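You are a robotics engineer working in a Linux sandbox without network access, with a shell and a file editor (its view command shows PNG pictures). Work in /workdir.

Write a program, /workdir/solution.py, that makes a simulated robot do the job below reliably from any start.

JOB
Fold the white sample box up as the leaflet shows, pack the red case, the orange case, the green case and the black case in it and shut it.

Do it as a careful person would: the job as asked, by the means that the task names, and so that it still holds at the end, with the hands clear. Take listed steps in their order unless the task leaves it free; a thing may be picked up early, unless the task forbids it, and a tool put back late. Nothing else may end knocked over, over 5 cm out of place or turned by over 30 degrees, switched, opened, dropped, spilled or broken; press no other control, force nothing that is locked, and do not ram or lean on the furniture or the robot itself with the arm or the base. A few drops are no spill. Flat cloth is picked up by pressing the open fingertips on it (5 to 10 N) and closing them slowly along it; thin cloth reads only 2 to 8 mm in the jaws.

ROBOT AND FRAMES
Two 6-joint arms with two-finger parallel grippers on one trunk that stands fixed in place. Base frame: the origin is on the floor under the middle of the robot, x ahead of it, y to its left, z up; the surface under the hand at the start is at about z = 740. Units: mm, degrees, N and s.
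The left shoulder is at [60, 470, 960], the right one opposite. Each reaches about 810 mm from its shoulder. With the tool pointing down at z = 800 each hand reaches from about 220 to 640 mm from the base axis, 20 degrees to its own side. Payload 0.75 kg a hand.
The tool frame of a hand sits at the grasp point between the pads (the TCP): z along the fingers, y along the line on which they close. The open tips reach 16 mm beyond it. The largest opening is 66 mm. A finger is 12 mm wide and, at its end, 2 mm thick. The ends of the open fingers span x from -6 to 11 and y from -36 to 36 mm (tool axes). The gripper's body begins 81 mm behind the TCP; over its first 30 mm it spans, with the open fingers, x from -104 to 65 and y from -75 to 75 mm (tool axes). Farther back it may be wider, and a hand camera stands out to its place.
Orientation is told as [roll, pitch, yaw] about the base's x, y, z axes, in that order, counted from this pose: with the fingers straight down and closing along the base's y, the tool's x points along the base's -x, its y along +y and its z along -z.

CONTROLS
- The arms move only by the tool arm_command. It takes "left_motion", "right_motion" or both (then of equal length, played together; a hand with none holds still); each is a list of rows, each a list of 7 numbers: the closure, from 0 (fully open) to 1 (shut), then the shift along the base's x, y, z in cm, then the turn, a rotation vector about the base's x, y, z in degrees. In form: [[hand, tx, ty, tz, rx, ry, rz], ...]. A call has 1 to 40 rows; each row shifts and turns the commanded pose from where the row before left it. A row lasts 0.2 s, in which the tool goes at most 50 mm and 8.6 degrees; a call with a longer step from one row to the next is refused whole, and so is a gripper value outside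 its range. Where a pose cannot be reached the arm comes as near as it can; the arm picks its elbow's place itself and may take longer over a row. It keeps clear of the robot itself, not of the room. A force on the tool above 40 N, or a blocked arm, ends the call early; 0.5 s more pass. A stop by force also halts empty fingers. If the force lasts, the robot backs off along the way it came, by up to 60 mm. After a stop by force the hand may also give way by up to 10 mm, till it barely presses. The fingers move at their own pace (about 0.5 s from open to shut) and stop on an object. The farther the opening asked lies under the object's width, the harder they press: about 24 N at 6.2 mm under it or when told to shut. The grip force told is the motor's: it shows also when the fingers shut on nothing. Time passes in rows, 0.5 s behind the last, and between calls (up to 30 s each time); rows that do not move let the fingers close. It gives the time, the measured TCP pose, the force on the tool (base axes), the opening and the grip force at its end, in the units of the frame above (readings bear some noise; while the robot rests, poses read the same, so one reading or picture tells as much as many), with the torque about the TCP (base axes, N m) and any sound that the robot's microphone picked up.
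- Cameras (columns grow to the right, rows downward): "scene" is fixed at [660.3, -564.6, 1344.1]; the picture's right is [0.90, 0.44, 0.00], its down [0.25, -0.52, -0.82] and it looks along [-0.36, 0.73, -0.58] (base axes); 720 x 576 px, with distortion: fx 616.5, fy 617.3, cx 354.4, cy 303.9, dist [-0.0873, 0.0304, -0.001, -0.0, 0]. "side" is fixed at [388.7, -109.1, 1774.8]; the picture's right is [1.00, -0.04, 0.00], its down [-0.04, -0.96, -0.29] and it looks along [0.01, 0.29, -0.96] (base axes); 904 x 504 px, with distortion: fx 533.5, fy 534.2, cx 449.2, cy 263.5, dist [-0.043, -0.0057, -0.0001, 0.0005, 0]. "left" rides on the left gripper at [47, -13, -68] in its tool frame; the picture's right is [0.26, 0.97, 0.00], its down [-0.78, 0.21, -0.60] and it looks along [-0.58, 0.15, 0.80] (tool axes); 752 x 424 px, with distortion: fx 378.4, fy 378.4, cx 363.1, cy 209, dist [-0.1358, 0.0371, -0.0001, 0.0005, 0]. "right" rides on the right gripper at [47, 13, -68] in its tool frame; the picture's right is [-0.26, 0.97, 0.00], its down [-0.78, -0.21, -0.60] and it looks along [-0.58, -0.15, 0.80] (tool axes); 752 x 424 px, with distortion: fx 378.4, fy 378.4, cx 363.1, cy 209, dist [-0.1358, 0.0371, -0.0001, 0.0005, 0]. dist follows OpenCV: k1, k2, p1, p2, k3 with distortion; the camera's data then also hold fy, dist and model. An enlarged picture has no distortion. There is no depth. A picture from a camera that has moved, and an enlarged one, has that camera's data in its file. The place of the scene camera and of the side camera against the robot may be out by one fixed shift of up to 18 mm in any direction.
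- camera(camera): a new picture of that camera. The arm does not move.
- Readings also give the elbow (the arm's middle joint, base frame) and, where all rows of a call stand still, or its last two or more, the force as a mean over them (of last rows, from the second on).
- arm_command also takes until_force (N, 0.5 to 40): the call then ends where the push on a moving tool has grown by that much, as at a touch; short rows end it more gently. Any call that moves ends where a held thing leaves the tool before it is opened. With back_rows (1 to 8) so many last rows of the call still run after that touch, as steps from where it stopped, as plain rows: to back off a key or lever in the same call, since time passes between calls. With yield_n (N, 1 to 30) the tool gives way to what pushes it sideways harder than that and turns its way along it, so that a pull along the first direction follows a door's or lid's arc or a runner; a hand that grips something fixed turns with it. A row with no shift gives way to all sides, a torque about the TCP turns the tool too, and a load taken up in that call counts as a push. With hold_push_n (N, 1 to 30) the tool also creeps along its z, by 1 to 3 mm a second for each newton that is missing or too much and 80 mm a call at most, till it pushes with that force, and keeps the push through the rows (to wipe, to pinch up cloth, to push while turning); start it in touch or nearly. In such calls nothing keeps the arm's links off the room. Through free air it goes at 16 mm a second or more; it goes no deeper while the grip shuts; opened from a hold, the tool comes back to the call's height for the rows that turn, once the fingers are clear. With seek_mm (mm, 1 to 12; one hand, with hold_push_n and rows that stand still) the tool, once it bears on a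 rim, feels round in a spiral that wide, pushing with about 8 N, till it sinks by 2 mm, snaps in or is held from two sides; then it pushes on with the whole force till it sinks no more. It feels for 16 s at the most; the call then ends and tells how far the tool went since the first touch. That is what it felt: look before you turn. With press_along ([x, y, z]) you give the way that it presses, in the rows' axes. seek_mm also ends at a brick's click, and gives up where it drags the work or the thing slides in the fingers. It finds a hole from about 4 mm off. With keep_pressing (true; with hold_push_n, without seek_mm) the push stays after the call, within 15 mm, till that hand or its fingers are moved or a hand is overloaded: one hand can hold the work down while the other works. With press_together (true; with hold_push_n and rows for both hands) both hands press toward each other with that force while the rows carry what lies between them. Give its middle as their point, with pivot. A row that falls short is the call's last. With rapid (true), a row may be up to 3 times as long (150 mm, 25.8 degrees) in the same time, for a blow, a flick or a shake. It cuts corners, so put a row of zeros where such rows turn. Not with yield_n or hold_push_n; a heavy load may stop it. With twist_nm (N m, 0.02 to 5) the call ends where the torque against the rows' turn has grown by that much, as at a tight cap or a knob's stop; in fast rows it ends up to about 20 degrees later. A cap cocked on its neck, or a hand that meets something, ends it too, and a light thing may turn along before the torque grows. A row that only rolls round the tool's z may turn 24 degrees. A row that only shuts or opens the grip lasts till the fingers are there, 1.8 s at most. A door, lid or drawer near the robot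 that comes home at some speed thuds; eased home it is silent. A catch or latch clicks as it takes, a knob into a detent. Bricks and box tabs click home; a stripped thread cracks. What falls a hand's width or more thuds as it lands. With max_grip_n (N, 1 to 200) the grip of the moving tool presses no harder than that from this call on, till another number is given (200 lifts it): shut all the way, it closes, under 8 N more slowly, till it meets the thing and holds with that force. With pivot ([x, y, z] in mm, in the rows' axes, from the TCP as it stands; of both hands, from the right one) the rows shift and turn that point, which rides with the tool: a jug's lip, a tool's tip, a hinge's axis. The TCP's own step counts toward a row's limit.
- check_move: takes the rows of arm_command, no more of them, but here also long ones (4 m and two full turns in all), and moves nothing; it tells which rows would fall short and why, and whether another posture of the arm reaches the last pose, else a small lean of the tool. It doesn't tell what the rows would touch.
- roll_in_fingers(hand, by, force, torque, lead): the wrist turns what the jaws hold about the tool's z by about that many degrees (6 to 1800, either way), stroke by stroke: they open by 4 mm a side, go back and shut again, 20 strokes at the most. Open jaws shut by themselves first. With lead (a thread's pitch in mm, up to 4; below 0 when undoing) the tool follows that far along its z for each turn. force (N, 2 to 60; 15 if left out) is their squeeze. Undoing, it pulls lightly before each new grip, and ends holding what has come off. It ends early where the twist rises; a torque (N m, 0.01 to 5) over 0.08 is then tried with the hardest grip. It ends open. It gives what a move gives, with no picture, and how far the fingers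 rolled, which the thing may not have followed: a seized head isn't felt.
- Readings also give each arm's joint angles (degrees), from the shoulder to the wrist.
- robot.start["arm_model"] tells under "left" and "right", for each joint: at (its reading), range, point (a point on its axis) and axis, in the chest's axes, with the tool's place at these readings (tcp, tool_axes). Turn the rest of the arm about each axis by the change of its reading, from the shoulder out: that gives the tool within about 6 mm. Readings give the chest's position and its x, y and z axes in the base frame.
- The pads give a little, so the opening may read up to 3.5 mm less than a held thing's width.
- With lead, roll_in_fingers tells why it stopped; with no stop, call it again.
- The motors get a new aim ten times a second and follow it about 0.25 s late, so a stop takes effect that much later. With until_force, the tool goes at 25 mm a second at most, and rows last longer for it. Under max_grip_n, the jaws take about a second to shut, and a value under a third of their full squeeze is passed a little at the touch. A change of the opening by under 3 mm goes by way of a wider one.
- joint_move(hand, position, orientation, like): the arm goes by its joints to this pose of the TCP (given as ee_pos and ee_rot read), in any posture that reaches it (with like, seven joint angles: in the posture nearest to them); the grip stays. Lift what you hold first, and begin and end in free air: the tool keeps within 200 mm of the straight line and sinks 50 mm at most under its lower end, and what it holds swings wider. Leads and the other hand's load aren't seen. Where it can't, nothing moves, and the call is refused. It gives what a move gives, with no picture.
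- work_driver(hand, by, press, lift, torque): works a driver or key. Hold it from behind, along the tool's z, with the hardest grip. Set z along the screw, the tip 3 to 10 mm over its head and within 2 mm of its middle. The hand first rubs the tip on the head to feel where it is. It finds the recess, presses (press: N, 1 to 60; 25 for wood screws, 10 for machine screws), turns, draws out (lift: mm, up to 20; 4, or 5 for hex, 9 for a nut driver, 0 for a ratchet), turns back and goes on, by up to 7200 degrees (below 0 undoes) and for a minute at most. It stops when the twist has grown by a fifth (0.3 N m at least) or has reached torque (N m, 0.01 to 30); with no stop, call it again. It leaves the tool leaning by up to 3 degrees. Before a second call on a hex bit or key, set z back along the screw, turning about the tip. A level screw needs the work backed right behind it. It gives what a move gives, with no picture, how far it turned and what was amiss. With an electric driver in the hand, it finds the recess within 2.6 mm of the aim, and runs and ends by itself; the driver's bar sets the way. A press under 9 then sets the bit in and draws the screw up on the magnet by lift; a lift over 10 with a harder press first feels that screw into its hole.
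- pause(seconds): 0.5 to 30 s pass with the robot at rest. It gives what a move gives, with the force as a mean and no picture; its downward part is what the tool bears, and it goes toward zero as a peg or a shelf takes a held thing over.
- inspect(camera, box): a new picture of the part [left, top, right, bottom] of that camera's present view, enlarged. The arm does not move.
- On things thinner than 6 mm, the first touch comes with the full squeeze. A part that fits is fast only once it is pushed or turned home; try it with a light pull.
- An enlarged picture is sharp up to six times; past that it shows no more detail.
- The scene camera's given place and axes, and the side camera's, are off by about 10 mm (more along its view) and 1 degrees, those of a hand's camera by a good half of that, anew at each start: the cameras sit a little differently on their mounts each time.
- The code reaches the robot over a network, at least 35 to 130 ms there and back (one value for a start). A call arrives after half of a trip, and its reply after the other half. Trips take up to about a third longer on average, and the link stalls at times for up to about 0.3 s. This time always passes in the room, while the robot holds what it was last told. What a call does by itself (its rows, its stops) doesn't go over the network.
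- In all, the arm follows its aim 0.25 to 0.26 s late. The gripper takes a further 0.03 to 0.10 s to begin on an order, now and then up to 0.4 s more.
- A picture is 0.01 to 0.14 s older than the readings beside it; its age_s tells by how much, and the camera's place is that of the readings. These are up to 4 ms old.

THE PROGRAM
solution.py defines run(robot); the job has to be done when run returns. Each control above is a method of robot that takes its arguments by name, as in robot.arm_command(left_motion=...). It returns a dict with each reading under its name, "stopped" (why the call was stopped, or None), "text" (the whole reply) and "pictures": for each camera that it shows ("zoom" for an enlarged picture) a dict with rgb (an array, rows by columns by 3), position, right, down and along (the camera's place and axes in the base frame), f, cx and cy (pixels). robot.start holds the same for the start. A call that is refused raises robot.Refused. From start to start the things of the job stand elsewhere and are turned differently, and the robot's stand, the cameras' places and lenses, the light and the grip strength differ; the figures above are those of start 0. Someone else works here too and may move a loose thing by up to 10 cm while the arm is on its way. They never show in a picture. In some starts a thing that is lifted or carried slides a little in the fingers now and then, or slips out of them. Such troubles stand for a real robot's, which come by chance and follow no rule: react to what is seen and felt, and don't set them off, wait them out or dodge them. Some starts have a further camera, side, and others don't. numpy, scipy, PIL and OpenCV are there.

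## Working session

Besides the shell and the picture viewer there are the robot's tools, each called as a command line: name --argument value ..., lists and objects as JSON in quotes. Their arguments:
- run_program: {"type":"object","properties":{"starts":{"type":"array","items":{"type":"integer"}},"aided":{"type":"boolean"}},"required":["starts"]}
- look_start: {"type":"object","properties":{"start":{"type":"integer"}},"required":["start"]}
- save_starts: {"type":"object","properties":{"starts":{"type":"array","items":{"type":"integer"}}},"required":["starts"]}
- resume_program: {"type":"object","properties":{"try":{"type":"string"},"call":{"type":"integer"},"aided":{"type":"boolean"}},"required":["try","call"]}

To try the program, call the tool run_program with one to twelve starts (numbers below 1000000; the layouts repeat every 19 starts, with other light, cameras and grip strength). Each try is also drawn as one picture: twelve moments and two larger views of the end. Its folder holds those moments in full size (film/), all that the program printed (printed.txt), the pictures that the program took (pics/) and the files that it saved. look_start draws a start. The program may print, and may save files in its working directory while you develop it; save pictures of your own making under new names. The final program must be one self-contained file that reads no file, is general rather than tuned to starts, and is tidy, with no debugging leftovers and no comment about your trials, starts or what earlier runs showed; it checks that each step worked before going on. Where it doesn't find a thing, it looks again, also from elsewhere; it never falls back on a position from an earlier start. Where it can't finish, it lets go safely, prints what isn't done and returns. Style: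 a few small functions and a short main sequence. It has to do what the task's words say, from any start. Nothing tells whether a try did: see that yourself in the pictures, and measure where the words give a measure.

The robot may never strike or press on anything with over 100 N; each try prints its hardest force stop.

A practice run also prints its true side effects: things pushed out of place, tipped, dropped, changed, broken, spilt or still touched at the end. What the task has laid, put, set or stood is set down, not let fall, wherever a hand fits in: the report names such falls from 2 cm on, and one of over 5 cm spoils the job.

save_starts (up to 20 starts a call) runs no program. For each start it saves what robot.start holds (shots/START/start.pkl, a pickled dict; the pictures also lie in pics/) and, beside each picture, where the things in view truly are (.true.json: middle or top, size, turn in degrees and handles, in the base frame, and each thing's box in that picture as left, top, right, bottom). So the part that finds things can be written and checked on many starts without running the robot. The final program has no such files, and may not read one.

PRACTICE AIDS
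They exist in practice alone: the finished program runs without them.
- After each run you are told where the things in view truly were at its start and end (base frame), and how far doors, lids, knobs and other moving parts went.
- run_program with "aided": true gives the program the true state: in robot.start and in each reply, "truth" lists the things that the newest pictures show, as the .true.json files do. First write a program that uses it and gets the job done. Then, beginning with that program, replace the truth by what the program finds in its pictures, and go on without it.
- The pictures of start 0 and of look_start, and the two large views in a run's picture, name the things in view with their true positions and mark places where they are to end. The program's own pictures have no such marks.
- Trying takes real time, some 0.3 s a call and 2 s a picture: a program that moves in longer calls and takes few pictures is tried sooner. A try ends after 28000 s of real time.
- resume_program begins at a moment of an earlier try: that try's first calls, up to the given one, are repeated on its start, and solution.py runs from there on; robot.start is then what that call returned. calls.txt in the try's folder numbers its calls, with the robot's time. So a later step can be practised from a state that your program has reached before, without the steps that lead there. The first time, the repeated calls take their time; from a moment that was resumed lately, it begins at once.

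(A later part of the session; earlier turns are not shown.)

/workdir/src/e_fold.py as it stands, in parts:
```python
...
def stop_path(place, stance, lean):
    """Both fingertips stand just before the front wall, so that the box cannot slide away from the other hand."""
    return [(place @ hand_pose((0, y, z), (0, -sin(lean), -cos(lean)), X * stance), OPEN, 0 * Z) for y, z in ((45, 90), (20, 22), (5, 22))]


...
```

```bash
cd /workdir && cat src/g_pack.py src/h_lid.py src/dev.py; cat build.sh
```

```text
# ---------------------------------------------------------------- packing
SLOTS = [(-34, -24), (34, -24), (-34, 32), (34, 32)]        # places of the cases on the box's bottom
RELEASE = 53.                                               # opening that frees a case and fits between the walls


def hold_on_case(tilt, yaw):
    """Fingertip pose on a case's sides, in the case's frame."""
    ahead = turn(Z * yaw) @ X
    return hand_pose(ahead * 7 * np.tan(np.radians(tilt)) + Z * (3 + 5 * abs(sin(tilt))),
                     ahead * sin(tilt) - Z * cos(tilt), np.cross(Z, ahead))


HOLDS = [hold_on_case(tilt, yaw + skew) for tilt, skew in
         sorted(itertools.product(range(-10, 51, 5), (0, 12, -12, 24, -24)), key=lambda way: abs(way[0]) + 2.5 * abs(way[1]))
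         for yaw in (0, 90, 180, 270)]


def obstacles(world, colour):
    """Points on whatever of the box stands up, and on the other cases."""
    square = np.array([(1, 1), (1, -1), (-1, -1), (-1, 1)]) * CASE[0] / 2
    shapes = [(pose, corners) for pose, (*_, corners) in zip(world.frames(), PANELS.values())] + \
        [(shifted(case, Z * CASE[1]), square) for name, case in world.cases.items() if name != colour]
    points = np.concatenate([apply(pose, np.array(points_along([*corners, corners[0]], 7))[:, :3] * [1, 1, 0])
                             for pose, corners in shapes])
    return points[points[:, 2] > TABLE + 9]


def fits(arm, tip, width, points):
    """Whether the hand reaches this pose from above and keeps off these points."""
    if min(arm.slack(tip), arm.slack(shifted(tip, Z * 60))) < 2:
        return False
    x, y, z = apply(np.linalg.inv(tip), np.concatenate([points, points - Z * 20, points - Z * 40])).T
    outside = [z, x - np.interp(-z, [0, 60, 97], [5, 17, 65]), -x - np.interp(-z, [0, 60, 97], [5, 28, 104]),
               abs(y) - np.interp(-z, [0, 97], [width / 2 + 1, width / 2 + 46])]
    return np.max(outside, 0).min() > 1.5


def relay_spots(world, packer, colour):
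    """Clear places on the table from which the packing hand takes a case well, the handiest first."""
    box, case = outline(world.corners()), world.cases[colour][:3, 3]
    others = [pose[:3, 3] for name, pose in world.cases.items() if name != colour]
    spots = [spot for spot in level_grid(WORKSPACE, 180, TABLE, 20.).reshape(-1, 3)
             if spot[0] > 330 and depth_in(world.table, spot) > -10 and depth_in(box, spot) < -45
             and all(np.linalg.norm(spot - other) > 85 for other in others)
             and np.linalg.norm(spot - packer.shoulder) < np.linalg.norm(case - packer.shoulder) - 25]
    carrier = min(world.arms.values(), key=lambda arm: np.linalg.norm(case - arm.shoulder))
    spots.sort(key=lambda spot: np.linalg.norm([max(np.linalg.norm(spot - arm.shoulder) - 600, 0) for arm in (packer, carrier)]) +
               .1 * np.linalg.norm(spot - case))
    return [frame(turn(Z * heading(spot - packer.shoulder)), spot) for spot in spots]


def plan_carry(world, packer, colour, slot):
    """A hand, its hold on a case and where it sets the case down: in the box, or else nearer to the packing hand."""
    case, points = world.cases[colour], obstacles(world, colour)
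    holds = {arm: list(itertools.islice((hold for hold in HOLDS if fits(arm, case @ hold, OPEN, points)), 14))
             for arm in world.arms.values()}
    ways = [(packer, hold, slot) for hold in holds[packer] if -hold[2, 2] > cos(27)]
    ways += [(arm, hold, spot) for spot in relay_spots(world, packer, colour)[:40]
             for arm in sorted(holds, key=lambda arm: np.linalg.norm(case[:3, 3] - arm.shoulder)) for hold in holds[arm][:6]]
    for arm, hold, place in ways:
        targets = [place @ frame(turn(Z * yaw)) for yaw in (0, 90, 180, 270)]
        for target in sorted(targets, key=lambda target: abs(arm.joints_for(target @ hold)[5])):
            if fits(arm, target @ hold, RELEASE, points):
                return arm, hold, target
    raise Failed(f'no hand can take the {colour} case')


def take(arm, world, colour, hold):
    """Look closely at a case from just short of it and grip it. Tells whether it is held."""
    case, short = world.cases.pop(colour), frame(origin=(25, 0, -70))
    arm.swing(case @ hold @ short, OPEN)
    found = cases_in(world, world.view(arm.side), case[:3, 3], 90, case[2, 3] + CASE[1])
    seen = next((pose for pose in found.values() if np.linalg.norm((pose - case)[:2, 3]) < 30), found.get(colour))
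    log('close look', colour, None if seen is None else gap(case, seen))  #D
    if seen is None:
        return False
    shift, spin = (seen - case)[:3, 3] * [1, 1, 0], wrap(4 * gap(case, seen)[5]) / 4
    case = frame(turn(Z * spin) @ case[:3, :3], case[:3, 3] + shift)
    if np.linalg.norm(shift) > 20 or abs(spin) > 12:
        world.cases[colour] = case
        return False
    arm.go(case @ hold @ frame(origin=-Z * 30), within=2)
    arm.follow([case @ hold], speed=60)
    arm.settle(case @ hold, 2, 1)
    log('  at', gap(case @ hold, arm.tip))  #D
    if np.linalg.norm(gap(case @ hold, arm.tip)[:3]) > 8:
        return False
    arm.follow([case @ hold], 52, free=False)
    arm.follow([case @ hold], 37, free=False)
    log('  grip', arm.width, arm.squeeze)  #D
    return holding(arm)


def holding(arm):
    return 41 < arm.width < 62 and arm.squeeze > 8


def put(arm, pose):
    """Carry a case low over the walls and set it down. Tells whether it stayed in the hand till then."""
    arm.swing(shifted(pose, Z * 55), clear=TABLE + 66)
    if not holding(arm):
        return False
    arm.follow([shifted(pose, Z * 22)])
    arm.settle(shifted(pose, Z * 22), 1.5, 2)
    arm.follow([shifted(pose, -Z)], speed=50, free=False)
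    log('  put', arm.width, arm.squeeze, gap(pose, arm.tip)[:3])  #D
    kept = holding(arm)
    arm.follow([shifted(pose, -Z)], max(RELEASE, arm.width + 6), free=False)
    arm.follow([shifted(pose, Z * 70)], free=False)
    return kept


def in_box(world, case):
    return (abs(apply(np.linalg.inv(world.box()), case[:3, 3])[:2]) < (80, 62)).all()


def note_cases(world, view, *where):
    for colour, case in cases_in(world, view, *where).items():
        world.cases = {name: pose for name, pose in world.cases.items() if np.linalg.norm((pose - case)[:2, 3]) > 35}
        world.cases[colour] = shifted(case, Z * 2 * HALF * in_box(world, case))


def seek(world, packer, colour):
    """Look for a case in the box, and then all over the table."""
    packer.partner.park()
    world.track(packer)
    world.aim(packer, world.state[:3], 260)
    note_cases(world, world.view(packer.side), world.state[:3], 240)
    views = outlooks(world)
    while colour not in world.cases:
        view = next(views, None)
        if view is None:
            raise Failed(f'the {colour} case was not found')
        note_cases(world, view)


def pack_case(world, packer, colour):
    for _ in range(9):
        if colour not in world.cases:
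            seek(world, packer, colour)
        if in_box(world, world.cases[colour]):
            return
        slots = [world.box() @ frame(origin=(*slot, HALF)) for slot in SLOTS]
        slot = max(slots, key=lambda slot: min(50, *(np.linalg.norm((slot - case)[:2, 3]) for case in world.cases.values())))
        arm, hold, target = plan_carry(world, packer, colour, slot)
        log('carry', colour, arm.side, world.cases[colour][:2, 3], 'tilt %.0f' % np.degrees(np.arccos(-hold[2, 2])), target[:2, 3])  #D
        arm.partner.park()
        if arm not in world.calibrated:
            world.calibrate(arm)
        if not (attempt(take, arm, world, colour, hold) and attempt(put, arm, target @ hold)):
            arm.retreat()
        elif not in_box(world, target):
            world.cases[colour] = target
    raise Failed(f'the {colour} case is not packed')


# ---------------------------------------------------------------- the lid
def lid_frame(box, back, lid):
    angles = [{'back': back, 'lid': lid}.get(name, 0) for name in NAMES[1:]]
    return panel_frames(box, angles)[NAMES.index('lid')]


def anchor(arm, world):
    path = front_path(world, 'anchor')()
    perform(arm, [(0, path[:1]), (80, path[1:2])])
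    arm.settle(path[1][0], 2, 1)
    perform(arm, [(60, path[2:])])
    return [(80, path[2:0:-1]), (100, path[:1])]


def lift_path(arm, box):
    """Poses of a hand that holds a wing and raises the lid by it."""
    grip = hand_pose((82.5, 180, 14), (0, -sin(45), -cos(45)), X)
    return [lid_frame(box, .92 * angle, .08 * angle) @ grip for angle in np.linspace(0, LIFT, 10)]


LIFT = 84


def lift_lid(arm, box):
    """Pinch a wing and bend the back wall up, so that the lid stays clear of the table."""
    path = lift_path(arm, box)
    arm.swing(shifted(path[0], Z * 50), 40)
    arm.go(path[0], speed=80, within=2)
    arm.follow(path[:1], 0, free=False)
    SNAP(arm, 'l0')  #D
    arm.follow(path[1:], speed=70, free=False)
    SNAP(arm, 'lift')  #D
    arm.robot.pause(seconds=8)
    arm.follow(path[:4:-1], speed=90, free=False)
    arm.follow(path[5:6], 36, free=False)
    arm.follow([path[5] @ frame(origin=-Z * 80)], free=False)


def shut_path(arm, box):
    """The fingertips get behind the raised lid and lead it over and down: the way there, over, and home."""
    def at(side, back, lid, reach, lean, off=0., push=0.):
        point = apply(lid_frame(np.eye(4), back, lid), (0, 112.1 + reach, -HALF - 4 - off))
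        return box @ hand_pose(point, (0, -sin(lean), -cos(lean)), X * side), 36, -push * Z

    side = max((1, -1), key=lambda side: arm.ease([at(side, 12, 0, 105, 52)[0], at(side, 90, 90, 100, 20)[0]]))
    there = [at(side, 22, 0, 215, 52), at(side, 10, 0, 165, 52), at(side, 12, 0, 105, 52)]
    over = [at(side, back, lid, 103, lean) for back, lid, lean in ((30, 0, 52), (45, 5, 50), (55, 20, 48), (65, 35, 45), (75, 50, 40))]
    home = [at(side, 81, 64, 101, 35), at(side, 82, 75, 100, 30), at(side, 82, 85, 100, 25), at(side, 87, 90, 102, 20),
            at(side, 90, 90, 106, 20), at(side, 90, 90, 108, 20, -3, 12)]
    return there, over, home


def shut(arm, world, helper):
    box = world.box()
    letting_go = anchor(helper, world)
    SNAP(helper, 'anchor')  #D
    lift_lid(arm, box)
    perform(helper, letting_go)
    path = front_path(world, 'stop')()
    perform(helper, [(0, path[:1]), (80, path[1:])])
    helper.settle(path[-1][0], 2, 1)
    SNAP(helper, 'stop')  #D
    there, over, home = shut_path(arm, box)
    arm.swing(there[0][0], 36, TABLE + 170)
    SNAP(arm, 'there')  #D
    perform(arm, [(90, there[1:] + over[:2])])
    SNAP(arm, 'o2')  #D
    perform(arm, [(90, over[2:])])
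    SNAP(arm, 'o5')  #D
    for k, point in enumerate(home):
        perform(arm, [(40, [point])])
        SNAP(arm, 'h%d' % k)  #D
        if k == 1:
            perform(helper, [(80, path[1::-1])])
            helper.park()
    arm.robot.pause(seconds=10)
    arm.follow([shifted(arm.tip, Z * 90)], free=False)
    SNAP(arm, 'up')  #D


def close_lid(world):
    closer, helper = world.arms.values()
    helper.park()
    world.station = frame(turn(Z * 12), (415, 160, TABLE + HALF))
    bring(world, closer, world.station)
    calibrate_both(world)
    helper.park()
    for name in ('wing+', 'wing-', 'flap'):
        fold(world, closer, name)
    bring(world, closer, world.station, 7, 14)
    shut(closer, world, helper)
    closer.park()
    SNAP(closer, 'end')  #D


def run(robot):
    world = World(robot)
    WORLD(world)  #D
    arm = survey(world)
    fold_tray(world, arm)
    for colour in COLOURS:
        pack_case(world, arm, colour)
    close_lid(world)


# ---- development harness
import pickle, sys, time, os, traceback
np.set_printoptions(precision=1, suppress=True, linewidth=220)
TRUE={'right side':'side+','left side':'side-','right front ear':'front ear+','left front ear':'front ear-','right back ear':'back ear+','left back ear':'back ear-','front wall':'front','wall top':'rim','inner wall':'inner','back wall':'back','lid':'lid','right lid wing':'wing+','left lid wing':'wing-','lid flap':'flap'}
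SHORT=dict(zip(NAMES,'B s+ s- fe+ fe- be+ be- F rim in bk lid w+ w- flap'.split()))
class Rob:
    def __init__(s,r): s.r=r; s.n=0; s.start=r.start; s.Refused=r.Refused; s.last=r.start; s.truth=r.start.get('truth'); s.clock=0; s.trace=[]
    def __getattr__(s,k):
        def f(**kw):
            s.n+=1; r=getattr(s.r,k)(**kw); s.last=r; s.clock=r.get('clock',s.clock)
            if r.get('pictures'): s.truth=r.get('truth')
            if k=='arm_command':
                extra=[' '.join(l for l in r['text'].split('chest axes')[-1].split('\n')[1:] if not l.startswith('stops so far'))]
                if extra and extra[0].strip(): log('   !!',extra[0].strip()[:300])
            return r
        return f
RB=None; LOG=None
def log(*a):
    if LOG: print('[%d %.0fs]'%(RB.n,RB.clock),*a,file=LOG,flush=True)
    else: print(*a)
def truth_angles():
    return {TRUE[t['name'][17:]]:t['now'] for t in RB.truth or [] if t['name'][17:] in TRUE}
def truth_box():
    for t in RB.truth or []:
        if t['name']=='white sample box': return t
def tstr():
    b=truth_box(); a=truth_angles()
    return ('T(%d %d %d y%d t%d) '%(*b['centre'],b['yaw'],b['tilt']) if b else '')+' '.join('%s=%.0f'%(SHORT[k],a[k]) for k in NAMES if k in a and abs(a[k])>.7)
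def overlay(w,view,state):
    im=view.picture['rgb'][...,::-1].copy(); C=w.camera(view.name,view.picture,state)
    for u in project(view.picture,C,box_edges(w.frames(state),C)[1]):
        if abs(u).max()<3000: cv2.circle(im,(int(u[0]*8),int(u[1]*8)),8,(0,0,255),-1,cv2.LINE_AA,3)
    return im
def DEBUG(w,view,state,share):
    global LASTLOOK
    LASTLOOK=view,state,share
    if RB is None: return
    t=truth_angles(); bad=' '.join('%s~%.0f'%(SHORT[k],state[slot(k)]) for k in t if abs(state[slot(k)]-t[k])>5)
    log('look',view.name,'%.2f'%share,'E(%.0f %.0f y%.0f)'%tuple(state[[0,1,5]]),bad,'|',tstr())
    os.makedirs('dbg',exist_ok=True); cv2.imwrite('dbg/%03d_%s.jpg'%(RB.n,view.name),overlay(w,view,state))
    if share<=SURE or bad: pickle.dump((w.state,w.cov,view.name,view.picture),open('dbg/%03d.pkl'%RB.n,'wb'))
def where(w,a,tag=''):
    B=np.linalg.inv(w.box()); log(tag,'tip',apply(B,a.tip[:3,3]),'err',B[:3,:3]@gap(a.true_tool(a.goal)@TIP,a.tip)[:3],'f',a.force.round(),'w',a.width,a.squeeze)
def snap(w,tag='',centre=(0,-40,30),r=110):
    v=w.view('scene',apply(w.box(),[centre]),r); os.makedirs('dbg',exist_ok=True); cv2.imwrite('dbg/%03d_z%s.jpg'%(RB.n,tag),v.picture['rgb'][...,::-1]); T=list(RB.truth or [])
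    if 'side' in w.misses:
        v=w.view('side',apply(w.box(),[centre]),r); cv2.imwrite('dbg/%03d_y%s.jpg'%(RB.n,tag),v.picture['rgb'][...,::-1]); RB.truth=T+list(RB.truth or [])
    log('snap',tag,tstr())
def variant():
    m=re.search(r'start(\d+)',os.getcwd()); return int(m[1])//19 if m else 0
def PAINTS(f):
    global LASTP
    LASTP=f
def WORLD(w):
    global W
    W=w
def SNAP(a,tag):
    where(W,a,tag); lid=not(tag[0] in 'pr'); snap(W,tag,(0,50,50) if lid else (0,-50,30),170 if lid else 110)
_track=World.track
def cheat_track(w,arm,guesses=({},),shift=27,spin=12):
    try: _track(w,arm,guesses,shift,spin); lost=False
    except Failed:
        if not RB.start.get('truth'): raise
        lost=True
    if not RB.start.get('truth'): return
    t=truth_angles(); b=truth_box()
    def wrong(): return [k for k in t if abs(t[k]-w.angle(k))>(9 if k not in('rim','inner') and 'ear' not in k else 16)]
    if lost or wrong() or not b or np.linalg.norm(b['centre'][:2]-w.state[:2])>14:
        RB.camera(camera='scene'); t=t|truth_angles(); b=truth_box() or b; log('CHEAT','lost'*lost,wrong(),tstr())
        if lost or np.linalg.norm(b['centre'][:2]-w.state[:2])>14: w.place(*b['centre'][:2],b['yaw'])
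        for k in (t if lost else wrong()): w.expect(k,t[k],2)
        w.loosen(3,1.5); w.aim(arm,w.state[:3],250); w.look(w.view(arm.side),widest=20)
World.track=cheat_track
if 'run' in globals(): job=run
def run(robot):
    global RB,LOG
    RB=Rob(robot); LOG=open('log.txt','w')
    try: job(RB); log('END')
    except Exception: log("ERR "+" ".join(traceback.format_exc().split("\n")[-7:])[-500:])
def PLAY(arm,speed,points,tag,cuts):
    i=0
    for j in [c for c in cuts if c<len(points)]+[len(points)]:
        perform(arm,[(speed,points[i:j])]); i=j; SNAP(arm,'%s%d'%(tag,j))
def CHEAT(w):
    if not RB.start.get('truth'): return
    T=RB.truth; RB.camera(camera='scene'); t=truth_angles(); bad=[k for k in t if abs(t[k]-w.angle(k))>12]
    for k in bad: w.expect(k,t[k],3)
    if bad: log('CHEAT',bad,tstr())
cat src/[a-k]_*.py src/dev.py ${1:-exp.py} > solution.py; python3 -c "import ast;ast.parse(open('solution.py').read())"
```

```bash
cd /workdir && cat src/d_see.py
```

```text
# ---------------------------------------------------------------- seeing
SURE = .55                                  # share of the box's edges that a picture must confirm


def camera_pose(picture):
    return frame(np.array([picture['right'], picture['down'], picture['along']]).T, picture['position'])


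def project(picture, camera, points):
    p = (np.asarray(points) - camera[:3, 3]) @ camera[:3, :3]
    depth = np.maximum(p[..., 2], 1e-3)
    x, y = p[..., 0] / depth, p[..., 1] / depth
    k1, k2, p1, p2, k3 = picture.get('dist', np.zeros(5))
    r = np.minimum(x * x + y * y, 3)
    scale = 1 + r * (k1 + r * (k2 + r * k3))
    u = x * scale + 2 * p1 * x * y + p2 * (r + 2 * x * x)
    v = y * scale + 2 * p2 * x * y + p1 * (r + 2 * y * y)
    return np.stack([picture['f'] * u + picture['cx'], picture.get('fy', picture['f']) * v + picture['cy']], -1)


def sample(image, pixels):
    pixels = np.clip(pixels, -9, 9999).astype('f4')
    return cv2.remap(image, pixels[..., 0], pixels[..., 1], cv2.INTER_LINEAR, borderMode=cv2.BORDER_REPLICATE)


def disc(size):
    return cv2.getStructuringElement(cv2.MORPH_ELLIPSE, (size, size))


class View:
    """A picture prepared for finding the card's edges."""

    def __init__(self, name, picture):
        self.name, self.picture = name, picture
        rgb = picture['rgb'].astype('f4')
        blue = cv2.GaussianBlur(rgb[..., 2], (0, 0), .8)
        top = np.percentile(blue, 97)
        self.white = blue / top
        self.bright = cv2.GaussianBlur(rgb.max(2), (0, 0), .8) / top
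        dark = cv2.morphologyEx((self.bright < .36).astype('u1'), cv2.MORPH_OPEN, disc(13))
        self.robot = cv2.dilate(dark, disc(9))

    def normals(self, camera, points, along, outward):
        """Pixels of edge points, the edges' normals there, and pixels moved along them per mm in x, y, z."""
        pixels = project(self.picture, camera, points)
        slopes = np.stack([project(self.picture, camera, points + e * .1) - pixels for e in np.eye(3)], 2) * 10
        tangent = unit(np.einsum('nij,nj->ni', slopes, along))
        normal = np.c_[tangent[:, 1], -tangent[:, 0]]
        normal *= np.sign(np.einsum('ni,nij,nj->n', normal, slopes, outward))[:, None]
        return pixels, normal, np.einsum('ni,nij->nj', normal, slopes)

    def inside(self, pixels):
        return ((pixels > 3) & (pixels < np.array(self.white.shape[::-1]) - 4)).all(-1)

    def clear(self, pixels):
        """Which pixels lie in the picture and off the robot."""
        rows = pixels if pixels.ndim == 3 else np.r_[pixels, [[0, 0]]][None]
        return self.inside(pixels) & (sample(self.robot, rows) == 0).ravel()[:pixels[..., 0].size].reshape(pixels.shape[:-1])

    def steps(self, pixels, normal, reach, fingers=False):
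        """Distance along each normal to the likeliest step from light to dark, and its height (0 for none)."""
        span = np.arange(-np.ceil(reach.max()) - 2, np.ceil(reach.max()) + 2.1, .5)
        line = pixels[:, None] + normal[:, None] * span[:, None]
        value = sample(np.minimum(self.bright, .6) if fingers else self.white, line)
        drop, span, rows = value[:, :-4] - value[:, 4:], span[2:-2], np.arange(len(pixels))
        drop = drop * (self.inside(line) if fingers else self.clear(line))[:, 2:-2]
        nearness = np.where(abs(span) <= reach[:, None], 1 - .5 * (span / reach[:, None]) ** 2, 0)
        best = np.clip(np.argmax((np.minimum(drop, .22) + .05 * drop) * nearness, 1), 2, len(span) - 3)
        for _ in range(3):
            uphill = np.sign(drop[rows, best + 1] - drop[rows, best - 1]).astype(int)
            best = np.clip(best + uphill * (drop[rows, best + uphill] > drop[rows, best]), 2, len(span) - 3)
        a, b, c = (drop[rows, best + k] for k in (-1, 0, 1))
        offset = span[best] + .25 * np.clip((a - c) / (a - 2 * b + c - 1e-9), -2, 2)
        return offset, b * ((b > .07) & (a > 0) & (c > 0) & (abs(offset) < reach + 1))


def level_grid(centre, reach, height, step):
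    """Points on a level plane round a centre; rows run along x and columns along y."""
    span = np.arange(-reach, reach + step / 2, step)
    return np.stack(np.meshgrid(centre[0] + span, centre[1] + span, [height], indexing='ij'), -1)[:, :, 0]


def slot(name):
    """Where a crease's angle sits in the state."""
    return 5 + NAMES.index(name)


def carried(owners, creases):
    """Which of these panels turn with any of the creases."""
    return CARRIED_BY[owners][:, [NAMES.index(name) - 1 for name in creases]].any(1)


class World:
    """Joint estimate of the box's pose, its crease angles and the errors of arms and cameras."""
    POSE, ANGLES = slice(0, 6), slice(6, 20)
    ERRORS = {'left': slice(20, 37), 'right': slice(37, 54), 'scene': slice(54, 60), 'side': slice(60, 66)}

    def __init__(self, robot):
        self.robot = robot
        self.state = np.zeros(66)
        fixed = [12, 12, 20, 1, 1, 1]
        self.cov = np.diag(np.r_[np.zeros(20), ARM_SIGMA, ARM_SIGMA, fixed, fixed] ** 2)
        self.arms = {side: Arm(robot, side, self.state[self.ERRORS[side]]) for side in ('left', 'right')}
        self.arms['left'].partner, self.arms['right'].partner = self.arms['right'], self.arms['left']
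        self.misses = {name: 0 for name in ('scene', 'side') if name in robot.start['pictures']}
        self.calibrated, self.cases, self.table, self.station = [], {}, None, None

    def box(self, state=None):
        s = self.state if state is None else state
        return frame(turn(Z * s[5]), s[:3])

    def frames(self, state=None):
        s = self.state if state is None else state
        return panel_frames(self.box(s), s[self.ANGLES])

    def corners(self):
        return np.concatenate([apply(pose, np.c_[outline, np.zeros(len(outline))])
                               for pose, (*_, outline) in zip(self.frames(), PANELS.values())])

    def angle(self, name):
        return self.state[slot(name)]

    def expect(self, name, angle, sigma):
        k = slot(name)
        self.state[k], self.cov[k], self.cov[:, k] = angle, 0, 0
        self.cov[k, k] = sigma ** 2

    def doubt(self, sigma, *names):
        for name in names:
            self.expect(name, self.angle(name), sigma)

    def loosen(self, shift, spin):
        """Allow for the box having slid on the table."""
        self.cov[[0, 1, 5], [0, 1, 5]] += np.array([shift, shift, spin]) ** 2
        k = 6 + np.flatnonzero(CARRIED_BY[1:] @ (abs(self.state[self.ANGLES]) > 3))
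        self.cov[k, k] += 1.2 ** 2

    def place(self, x, y, yaw):
        self.state[self.POSE] = x, y, TABLE + HALF, 0, 0, yaw

    def view(self, name, points=None, margin=0.):
        """A new picture; from a fixed camera, an enlarged one of the place round these points."""
        if name in self.arms:
            k = np.arange(66)[self.ERRORS[name]][:11]
            self.cov[k, k] += np.r_[.03, .03, .03, .08, .08, .08, 0, 0, .3, .3, .3] ** 2
        elif points is not None:
            whole = self.robot.start['pictures'][name]
            size = np.array(whole['rgb'].shape[1::-1])
            around = np.concatenate([points + margin * way for way in (X, -X, Y, -Y)])
            pixels = np.clip(project(whole, self.camera(name, whole), around), 0, size)
            half = size * np.clip(np.ptp(pixels, axis=0) / size / 2, .09, .5).max()
            middle = np.clip((pixels.min(0) + pixels.max(0)) / 2, half, size - half)
            part = [int(round(v)) for v in np.r_[middle - half, middle + half]]
            return View(name, self.robot.inspect(camera=name, box=part)['pictures']['zoom'])
        return View(name, self.robot.camera(camera=name)['pictures'][name])

    def camera(self, name, picture, state=None):
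        errors = (self.state if state is None else state)[self.ERRORS[name]]
        if name not in self.arms:
            return camera_pose(picture) @ frame(turn(errors[3:]), errors[:3])
        arm = self.arms[name]
        q = solve_joints(arm.shoulder, camera_pose(picture) @ np.linalg.inv(arm.mount))
        return arm.true_tool(q, errors) @ arm.true_mount(errors)

    def pixels(self, view, points):
        return project(view.picture, self.camera(view.name, view.picture), points)

    def pose_slopes(self, pose_of, part):
        """How a pose shifts and turns with each number of one part of the state."""
        pose, slopes = pose_of(self.state), np.zeros((6, 66))
        for k in range(66)[part]:
            slopes[:, k] = gap(pose, pose_of(self.state + .05 * (np.arange(66) == k))) / .05
        return slopes

    @staticmethod
    def rigid_rows(slope, points, centre):
        return np.c_[slope, np.radians(np.cross(points - centre, slope))]

    def card_rows(self, view, state, camera, slopes):
        """Pixels and normals of the visible card edges, and how they move with the state."""
        frames = self.frames(state)
        owners, points, along, outward = box_edges(frames, camera)
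        pixels, normal, slope = view.normals(camera, points, along, outward)
        rows = -self.rigid_rows(slope, points, camera[:3, 3]) @ slopes
        rows[:, self.POSE] = self.rigid_rows(slope, points, state[:3])
        for k, panel in enumerate(NAMES[1:]):
            point, axis = crease(panel)
            moment = np.radians(np.cross(points - apply(frames[k + 1], point), slope))
            rows[:, 6 + k] = moment @ frames[k + 1][:3, :3] @ axis * CARRIED_BY[owners, k]
        keep = view.clear(pixels)
        return pixels[keep], normal[keep], rows[keep], owners[keep]

    def finger_rows(self, view, state, mount, slopes):
        points, along, inward = finger_edges(self.arms[view.name].width)
        pixels, normal, slope = view.normals(mount, points, along, inward)
        rows, keep = -self.rigid_rows(slope, points, mount[:3, 3]) @ slopes, view.inside(pixels)
        return pixels[keep], normal[keep], rows[keep], np.zeros(keep.sum(), int)

    def fit(self, view, state, widest, skip=(), fingers=False):
        """Pull the estimate onto the edges in a picture; gives state, covariance, and hit and panel per edge point."""
        def camera(s):
            return self.arms[view.name].true_mount(s[part]) if fingers else self.camera(view.name, view.picture, s)

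        part = self.ERRORS[view.name]
        slopes = self.pose_slopes(camera, part)
        for limit in [r for r in (45, 45, 30, 30, 20, 20, 14, 10, 7, 5, 3, 3) if r <= widest]:
            edges = (self.finger_rows if fingers else self.card_rows)(view, state, camera(state), slopes)
            pixels, normal, rows, owners = (values[~carried(edges[3], skip)] for values in edges)
            if len(pixels) < 12:
                return self.state.copy(), self.cov, np.zeros(0, bool), np.zeros(0, int)
            reach = np.minimum(3 + 2.5 * np.sqrt(np.einsum('ij,ij->i', rows @ self.cov, rows)), limit)
            offset, height = view.steps(pixels, normal, reach, fingers)
            target, miss = offset + rows @ (state - self.state), offset * .5
            for _ in range(4):
                weight = (height > 0) / (1 + (miss / (reach / 4)) ** 2) / (1 + reach / 3) ** 2
                cov = np.linalg.solve(np.eye(66) + self.cov @ ((rows.T * weight) @ rows), self.cov)
                change = cov @ (rows.T @ (weight * target))
                miss = target - rows @ change
            state = self.state + change
        return state, (cov + cov.T) / 2, (height > 0) & (abs(miss) < 1.3), owners

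    def search(self, view, shift, spin, skip):
        """The few poses of the box, this near to the present one, whose edges best match the picture."""
        camera, step = self.camera(view.name, view.picture), 3 if shift < 60 else 5
        owners, points, _, outward = box_edges(self.frames(), camera)
        chosen, eye, count = np.flatnonzero(~carried(owners, skip))[::step - 1], camera[:3, 3], int(shift / step)
        grid = level_grid(self.state, shift + 350, TABLE + 3, step)
        pixels = self.pixels(view, grid)
        white = np.where(view.clear(pixels), sample(view.white, pixels), np.float32('nan'))
        windows, found = np.lib.stride_tricks.sliding_window_view(white, (2 * count + 1,) * 2), []
        for yaw in np.arange(-spin, spin + 1, 2.5):
            sides = []
            for probe in (-step - .5, step + .5):
                rays = apply(about(self.state[:3], Z * yaw), points[chosen] + outward[chosen] * probe) - eye
                cells = (eye + rays * (TABLE + 3 - eye[2]) / rays[:, 2:] - grid[0, 0])[:, :2] / step - count
                sides.append(windows[tuple(np.clip(cells.round(), 0, len(windows) - 1).astype(int).T)])
            score = np.nansum(np.clip(sides[0] - sides[1], 0, .25) - .08, 0)
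            found.append((score.max(), yaw, *(np.array(divmod(score.argmax(), len(score))) - count) * step))
        peaks = sorted(f for k, f in enumerate(found) if f == max(found[max(k - 2, 0):k + 3]))[-3:]
        return [self.state + np.r_[x, y, 0, 0, 0, yaw, np.zeros(60)]
                for score, yaw, x, y in peaks if score >= min(peaks[-1][0], .7 * peaks[-1][0])]

    def likeliest(self, view, state, guesses):
        """The two guesses at some crease angles whose edges show best in the picture."""
        camera, scores = self.camera(view.name, view.picture, state), []
        for guess in guesses:
            owners, *edges = box_edges(self.frames(self.guessed(state, guess)), camera)
            pixels, normal, _ = view.normals(camera, *edges)
            keep = carried(owners, guess) & view.clear(pixels)
            heights = view.steps(pixels[keep], normal[keep], np.full(keep.sum(), 2.5))[1] if keep.any() else 0
            scores.append(np.sum(np.minimum(heights, .25) - .06))
        peaks = [k for k in np.argsort(scores) if scores[k] == max(scores[max(k - 2, 0):k + 3])]
        return [guesses[k] for k in peaks[-2:]]

    @staticmethod
    def guessed(state, guess):
        out = state.copy()
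        out[[slot(name) for name in guess]] = list(guess.values())
        return out

    def look(self, view, guesses=({},), shift=0, spin=0, widest=14):
        """Update the estimate from a picture, seeking the box this far round its place and trying guesses at some
        crease angles. Tells whether its edges were found."""
        before, fits, loose = (self.state.copy(), self.cov.copy()), [], guesses[0]
        if shift:
            self.loosen(shift / 2, spin / 2)
        starts = self.search(view, shift, spin, loose) if shift else [before[0]]
        if loose:
            poses = [self.fit(view, start, widest, loose) for start in starts]
            starts = [max(poses, key=lambda fit: fit[2].sum() - .5 * len(fit[2]))[0]]
        for guess in self.likeliest(view, starts[0], guesses) if loose else guesses:
            for panel, angle in guess.items():
                self.expect(panel, angle, 5)
            for start in starts:
                state, cov, hits, owners = self.fit(view, self.guessed(start, guess), widest)
                own = hits[carried(owners, loose)] if loose else hits
                share = min(hits.sum() / max(len(hits), 40 + shift), own.sum() / max(len(own), 24) + .15)
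                fits.append((hits.sum() - .5 * len(hits) + 30 * (share > SURE), share, state, cov))
        _, share, state, cov = max(fits, key=lambda fit: fit[0])
        DEBUG(self, view, state, share)  #D
        self.state[:], self.cov = (state, cov) if share > SURE else before
        return share > SURE

    def aim(self, arm, point, distance=250., spin=0., lean=(0, 0)):
        """Point a hand's camera at a point, leaning the hand outward as far as its reach needs."""
        outward, poses = turn(Z * heading(point - arm.shoulder)), []
        for far in np.arange(0, 1.5, .25):
            pose = hand_pose(Z * 0, outward @ [lean[0] + far * .7, lean[1], -1], outward @ turn(Z * spin / (1 + far)) @ Y)
            poses.append(arm.viewing(pose, point, distance + 60 * far))
        arm.swing(max(poses, key=lambda pose: min(arm.slack(pose), 2)), OPEN)

    def calibrate(self, arm):
        """Learn where a hand and its camera truly are by looking at the box from several sides."""
        views, good = [(270, 0, (0, 0)), (220, 50, (.1, .5)), (220, -50, (.1, -.5)), (200, 0, (-.2, 0)), (200, 90, (.6, 0))], 0
        for distance, spin, lean in views:
            self.aim(arm, apply(self.box(), (0, -10, 0)), distance, spin, lean)
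            view = self.view(arm.side)
            if not good:
                state, cov, hits, _ = self.fit(view, self.state.copy(), 45, fingers=True)
                if hits.sum() > .45 * max(len(hits), 30):
                    self.state[:], self.cov = state, cov
            good += good and self.look(view, widest=45) or self.look(view, shift=57, spin=12, widest=45) or \
                self.look(view, shift=140, spin=30, widest=45)
        log('calibrated', good, arm.errors)  #D
        if good < 3:
            raise Failed(f'the {arm.side} camera did not find the box')
        self.calibrated.append(arm)

    def track(self, arm, guesses=({},), shift=27, spin=12):
        """Find the box anew after touching it: with a fixed camera if one sees it, and then with the hand's."""
        middle = np.r_[np.mean([PANELS[name][1] for name in guesses[0]] or [(0, 0)], 0) * .8, 15]
        for patience, turned in ((2, 0), (9, 40), (9, -40)):
            for name in sorted(self.misses, key=self.misses.get):
                if self.misses[name] < patience:
                    if self.look(self.view(name, self.corners(), shift), guesses, shift, spin):
                        self.misses[name] = 0
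                        self.look(self.view(arm.side), widest=20)
                        return
                    self.misses[name] += 1
            self.aim(arm, apply(self.box(), middle), 225 + shift, turned)
            if self.look(self.view(arm.side), guesses, shift, spin, 20):
                return
            shift, spin = 130, 45
        raise Failed('the box was lost from sight')


# ---------------------------------------------------------------- the table and the cases
CASE, LABEL = (46., 17.), (34., 22.)        # a case's width and height, and its label's sides
COLOURS = {'red': (.67, .28, .23), 'orange': (.93, .57, .25), 'green': (.34, .62, .45), 'black': (.25, .22, .21)}
WORKSPACE = np.array([450., 0., TABLE])


def tint(paint):
    """Hue and brightness of a paint, given as a share of the label's white."""
    return np.r_[(paint - paint.mean()) / (np.linalg.norm(paint - paint.mean()) + .1), paint.max()]


def cases_in(world, view, centre=WORKSPACE, reach=560, top=TABLE + CASE[1]):
    """The cases in a picture, found by their white labels: colour -> pose on the table."""
    grid, found = level_grid(centre, reach, top, 1.), []
    pixels = world.pixels(view, grid)
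    rgb = sample(view.picture['rgb'], pixels).astype('f4') * view.inside(pixels)[..., None]
    pale = cv2.morphologyEx(rgb.min(2), cv2.MORPH_CLOSE, disc(3))
    for level in np.linspace(.4, .85, 10) * pale.max():
        for outline in cv2.findContours((pale > level).astype('u1'), cv2.RETR_LIST, cv2.CHAIN_APPROX_SIMPLE)[0]:
            (column, row), sides, angle = cv2.minAreaRect(outline)
            misfit = np.hypot(max(sides) - LABEL[0], min(sides) - LABEL[1])
            if misfit > 7 or cv2.contourArea(cv2.convexHull(outline)) < .82 * np.prod(sides):
                continue
            pose = frame(turn(Z * (90 * (sides[0] > sides[1]) - angle)), grid[0, 0] * [1, 1, 0] + [row, column, TABLE])
            ring, label = (apply(pose, [(x, y * s, 0) for x in np.linspace(-14, 14, 8) for s in (-1, 1)]) for y in (17, 8))
            ring, label = (sample(rgb, (points - grid[0, 0])[None, :, 1::-1])[0] for points in (ring, label))
            white = np.percentile(label, 70, axis=0) + 1
            paint = np.median(ring, 0) / white
            misfit += 25 * (ring / white).std(0).mean() + 20 * max(paint.min() - .45, 0)
            if misfit < 8 and paint.min() < .65:
                found.append((misfit, pose, paint))
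    found.sort(key=lambda case: case[0])
    found = [case for k, case in enumerate(found) if all(np.linalg.norm((case[1] - other[1])[:3, 3]) > 30 for other in found[:k])]
    PAINTS(found)  #D
    unlike = np.array([[np.linalg.norm(tint(paint) - tint(np.array(usual))) for *_, paint in found] for usual in COLOURS.values()])
    return {list(COLOURS)[i]: found[k][1] for i, k in zip(*linear_sum_assignment(np.minimum(unlike, .3))) if unlike[i, k] < .3}
```

```bash
cd /workdir && sed -i 's/frame(turn(Z \* 12), (415, 160, TABLE + HALF))/frame(turn(Z * 7), (415, 160, TABLE + HALF))/' src/h_lid.py && cat t13.py && sh build.sh && (G='ERR|FAIL|END|stop' python3 mock.py 14 & G='ERR|FAIL|END|stop' python3 mock.py 17; wait)
```

```text
from t6 import *
w=World(R0(2)); L,R=w.arms.values()
for yaw in (6,12,18):
    b=frame(turn(Z*yaw),(415,160,TABLE+HALF)); th,ov,ho=shut_path(L,b)
    for lean in (25,35,45,55,62):
      for st in (1,-1):
        P=[p[0] for p in stop_path(flat_hinge(b,'front'),st,lean)]; A=apply(P[-1],HULL)
        print(yaw,lean,st,'ease %.1f'%R.ease(P),R.joints_for(P[-1]),[int(np.linalg.norm(A[:,None]-apply(p[0],HULL),axis=2).min()) for p in ho],(np.linalg.inv(b)@ho[-1][0])[1,0].round(1))
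[590 1188s] stop 4.0 1 45 [ 90. 270.]
[592 1194s] stop tip [ -0.1 -73.9  22.1] err [-0.1  0.1  0.1] f [-0.  0. -1.] w 66 10.0
[606 1230s] END
[598 1190s] stop 4.0 1 45 [ 90. 270.]
[600 1196s] stop tip [ -0.2 -74.   21.5] err [-0.2  0.  -0.5] f [-0. -1. -1.] w 66 10.0
[614 1232s] END
```

```bash
cd /workdir && sed -i 's/for yaw in (6,12,18)/for yaw in (4,7,10)/' t13.py && python3 t13.py | grep -E " (45|55) "
```

```text
4 45 1 ease 7.3 [ 47.6  58.7  60.5  53.5  39.6 -82.8] [77, 47, 20, 7, 0, 3] 0.9
4 45 -1 ease 4.2 [47.3 58.6 61.6 54.4 39.3 95.8] [88, 70, 60, 31, 25, 21] 0.9
4 55 1 ease 0.5 [  45.6   58.9   66.4   76.    39.1 -105. ] [98, 67, 41, 12, 5, 4] 0.9
4 55 -1 ease -8.3 [45.4 59.1 67.  76.8 39.1 73.7] [105, 87, 77, 49, 41, 37] 0.9
7 45 1 ease 5.4 [ 46.7  60.6  56.4  52.   43.6 -83.2] [77, 47, 20, 7, 0, 3] 0.9
7 45 -1 ease 4.2 [46.4 60.5 57.4 52.8 43.3 95.5] [88, 70, 60, 31, 25, 21] 0.9
7 55 1 ease 0.5 [  44.7   60.9   62.2   72.3   42.8 -103. ] [98, 67, 41, 12, 5, 4] 0.9
7 55 -1 ease -8.3 [44.5 61.1 62.7 73.  42.8 75.9] [105, 87, 77, 49, 41, 37] 0.9
10 45 1 ease 3.0 [ 46.   63.   51.6  50.5  47.8 -83.4] [77, 47, 20, 7, 0, 3] 0.9
10 45 -1 ease 3.2 [45.7 62.8 52.6 51.2 47.4 95.4] [88, 70, 60, 31, 25, 21] 0.9
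10 55 1 ease 0.5 [  43.9   63.1   57.3   68.9   46.8 -101. ] [98, 67, 41, 12, 5, 4] 0.9
10 55 -1 ease -8.3 [43.7 63.3 57.9 69.5 46.7 77.9] [105, 87, 77, 49, 41, 37] 0.9
```

```bash
cd /workdir && sed -i 's/(0, -sin(lean), -cos(lean)), X \* stance), OPEN, 0 \* Z)/(0, -sin(lean), -cos(lean)), -X), OPEN, 0 * Z)/' src/e_fold.py && sh build.sh && G='ERR|FAIL|END|stop' python3 mock.py 2
```

```text
[571 1153s] stop 2.5 1 45 [ 90. 270.]
[574 1165s] stop tip [ -0.2 -74.   21.7] err [-0.2  0.  -0.3] f [ 0.  1. -0.] w 66 10.0
[588 1201s] END
```

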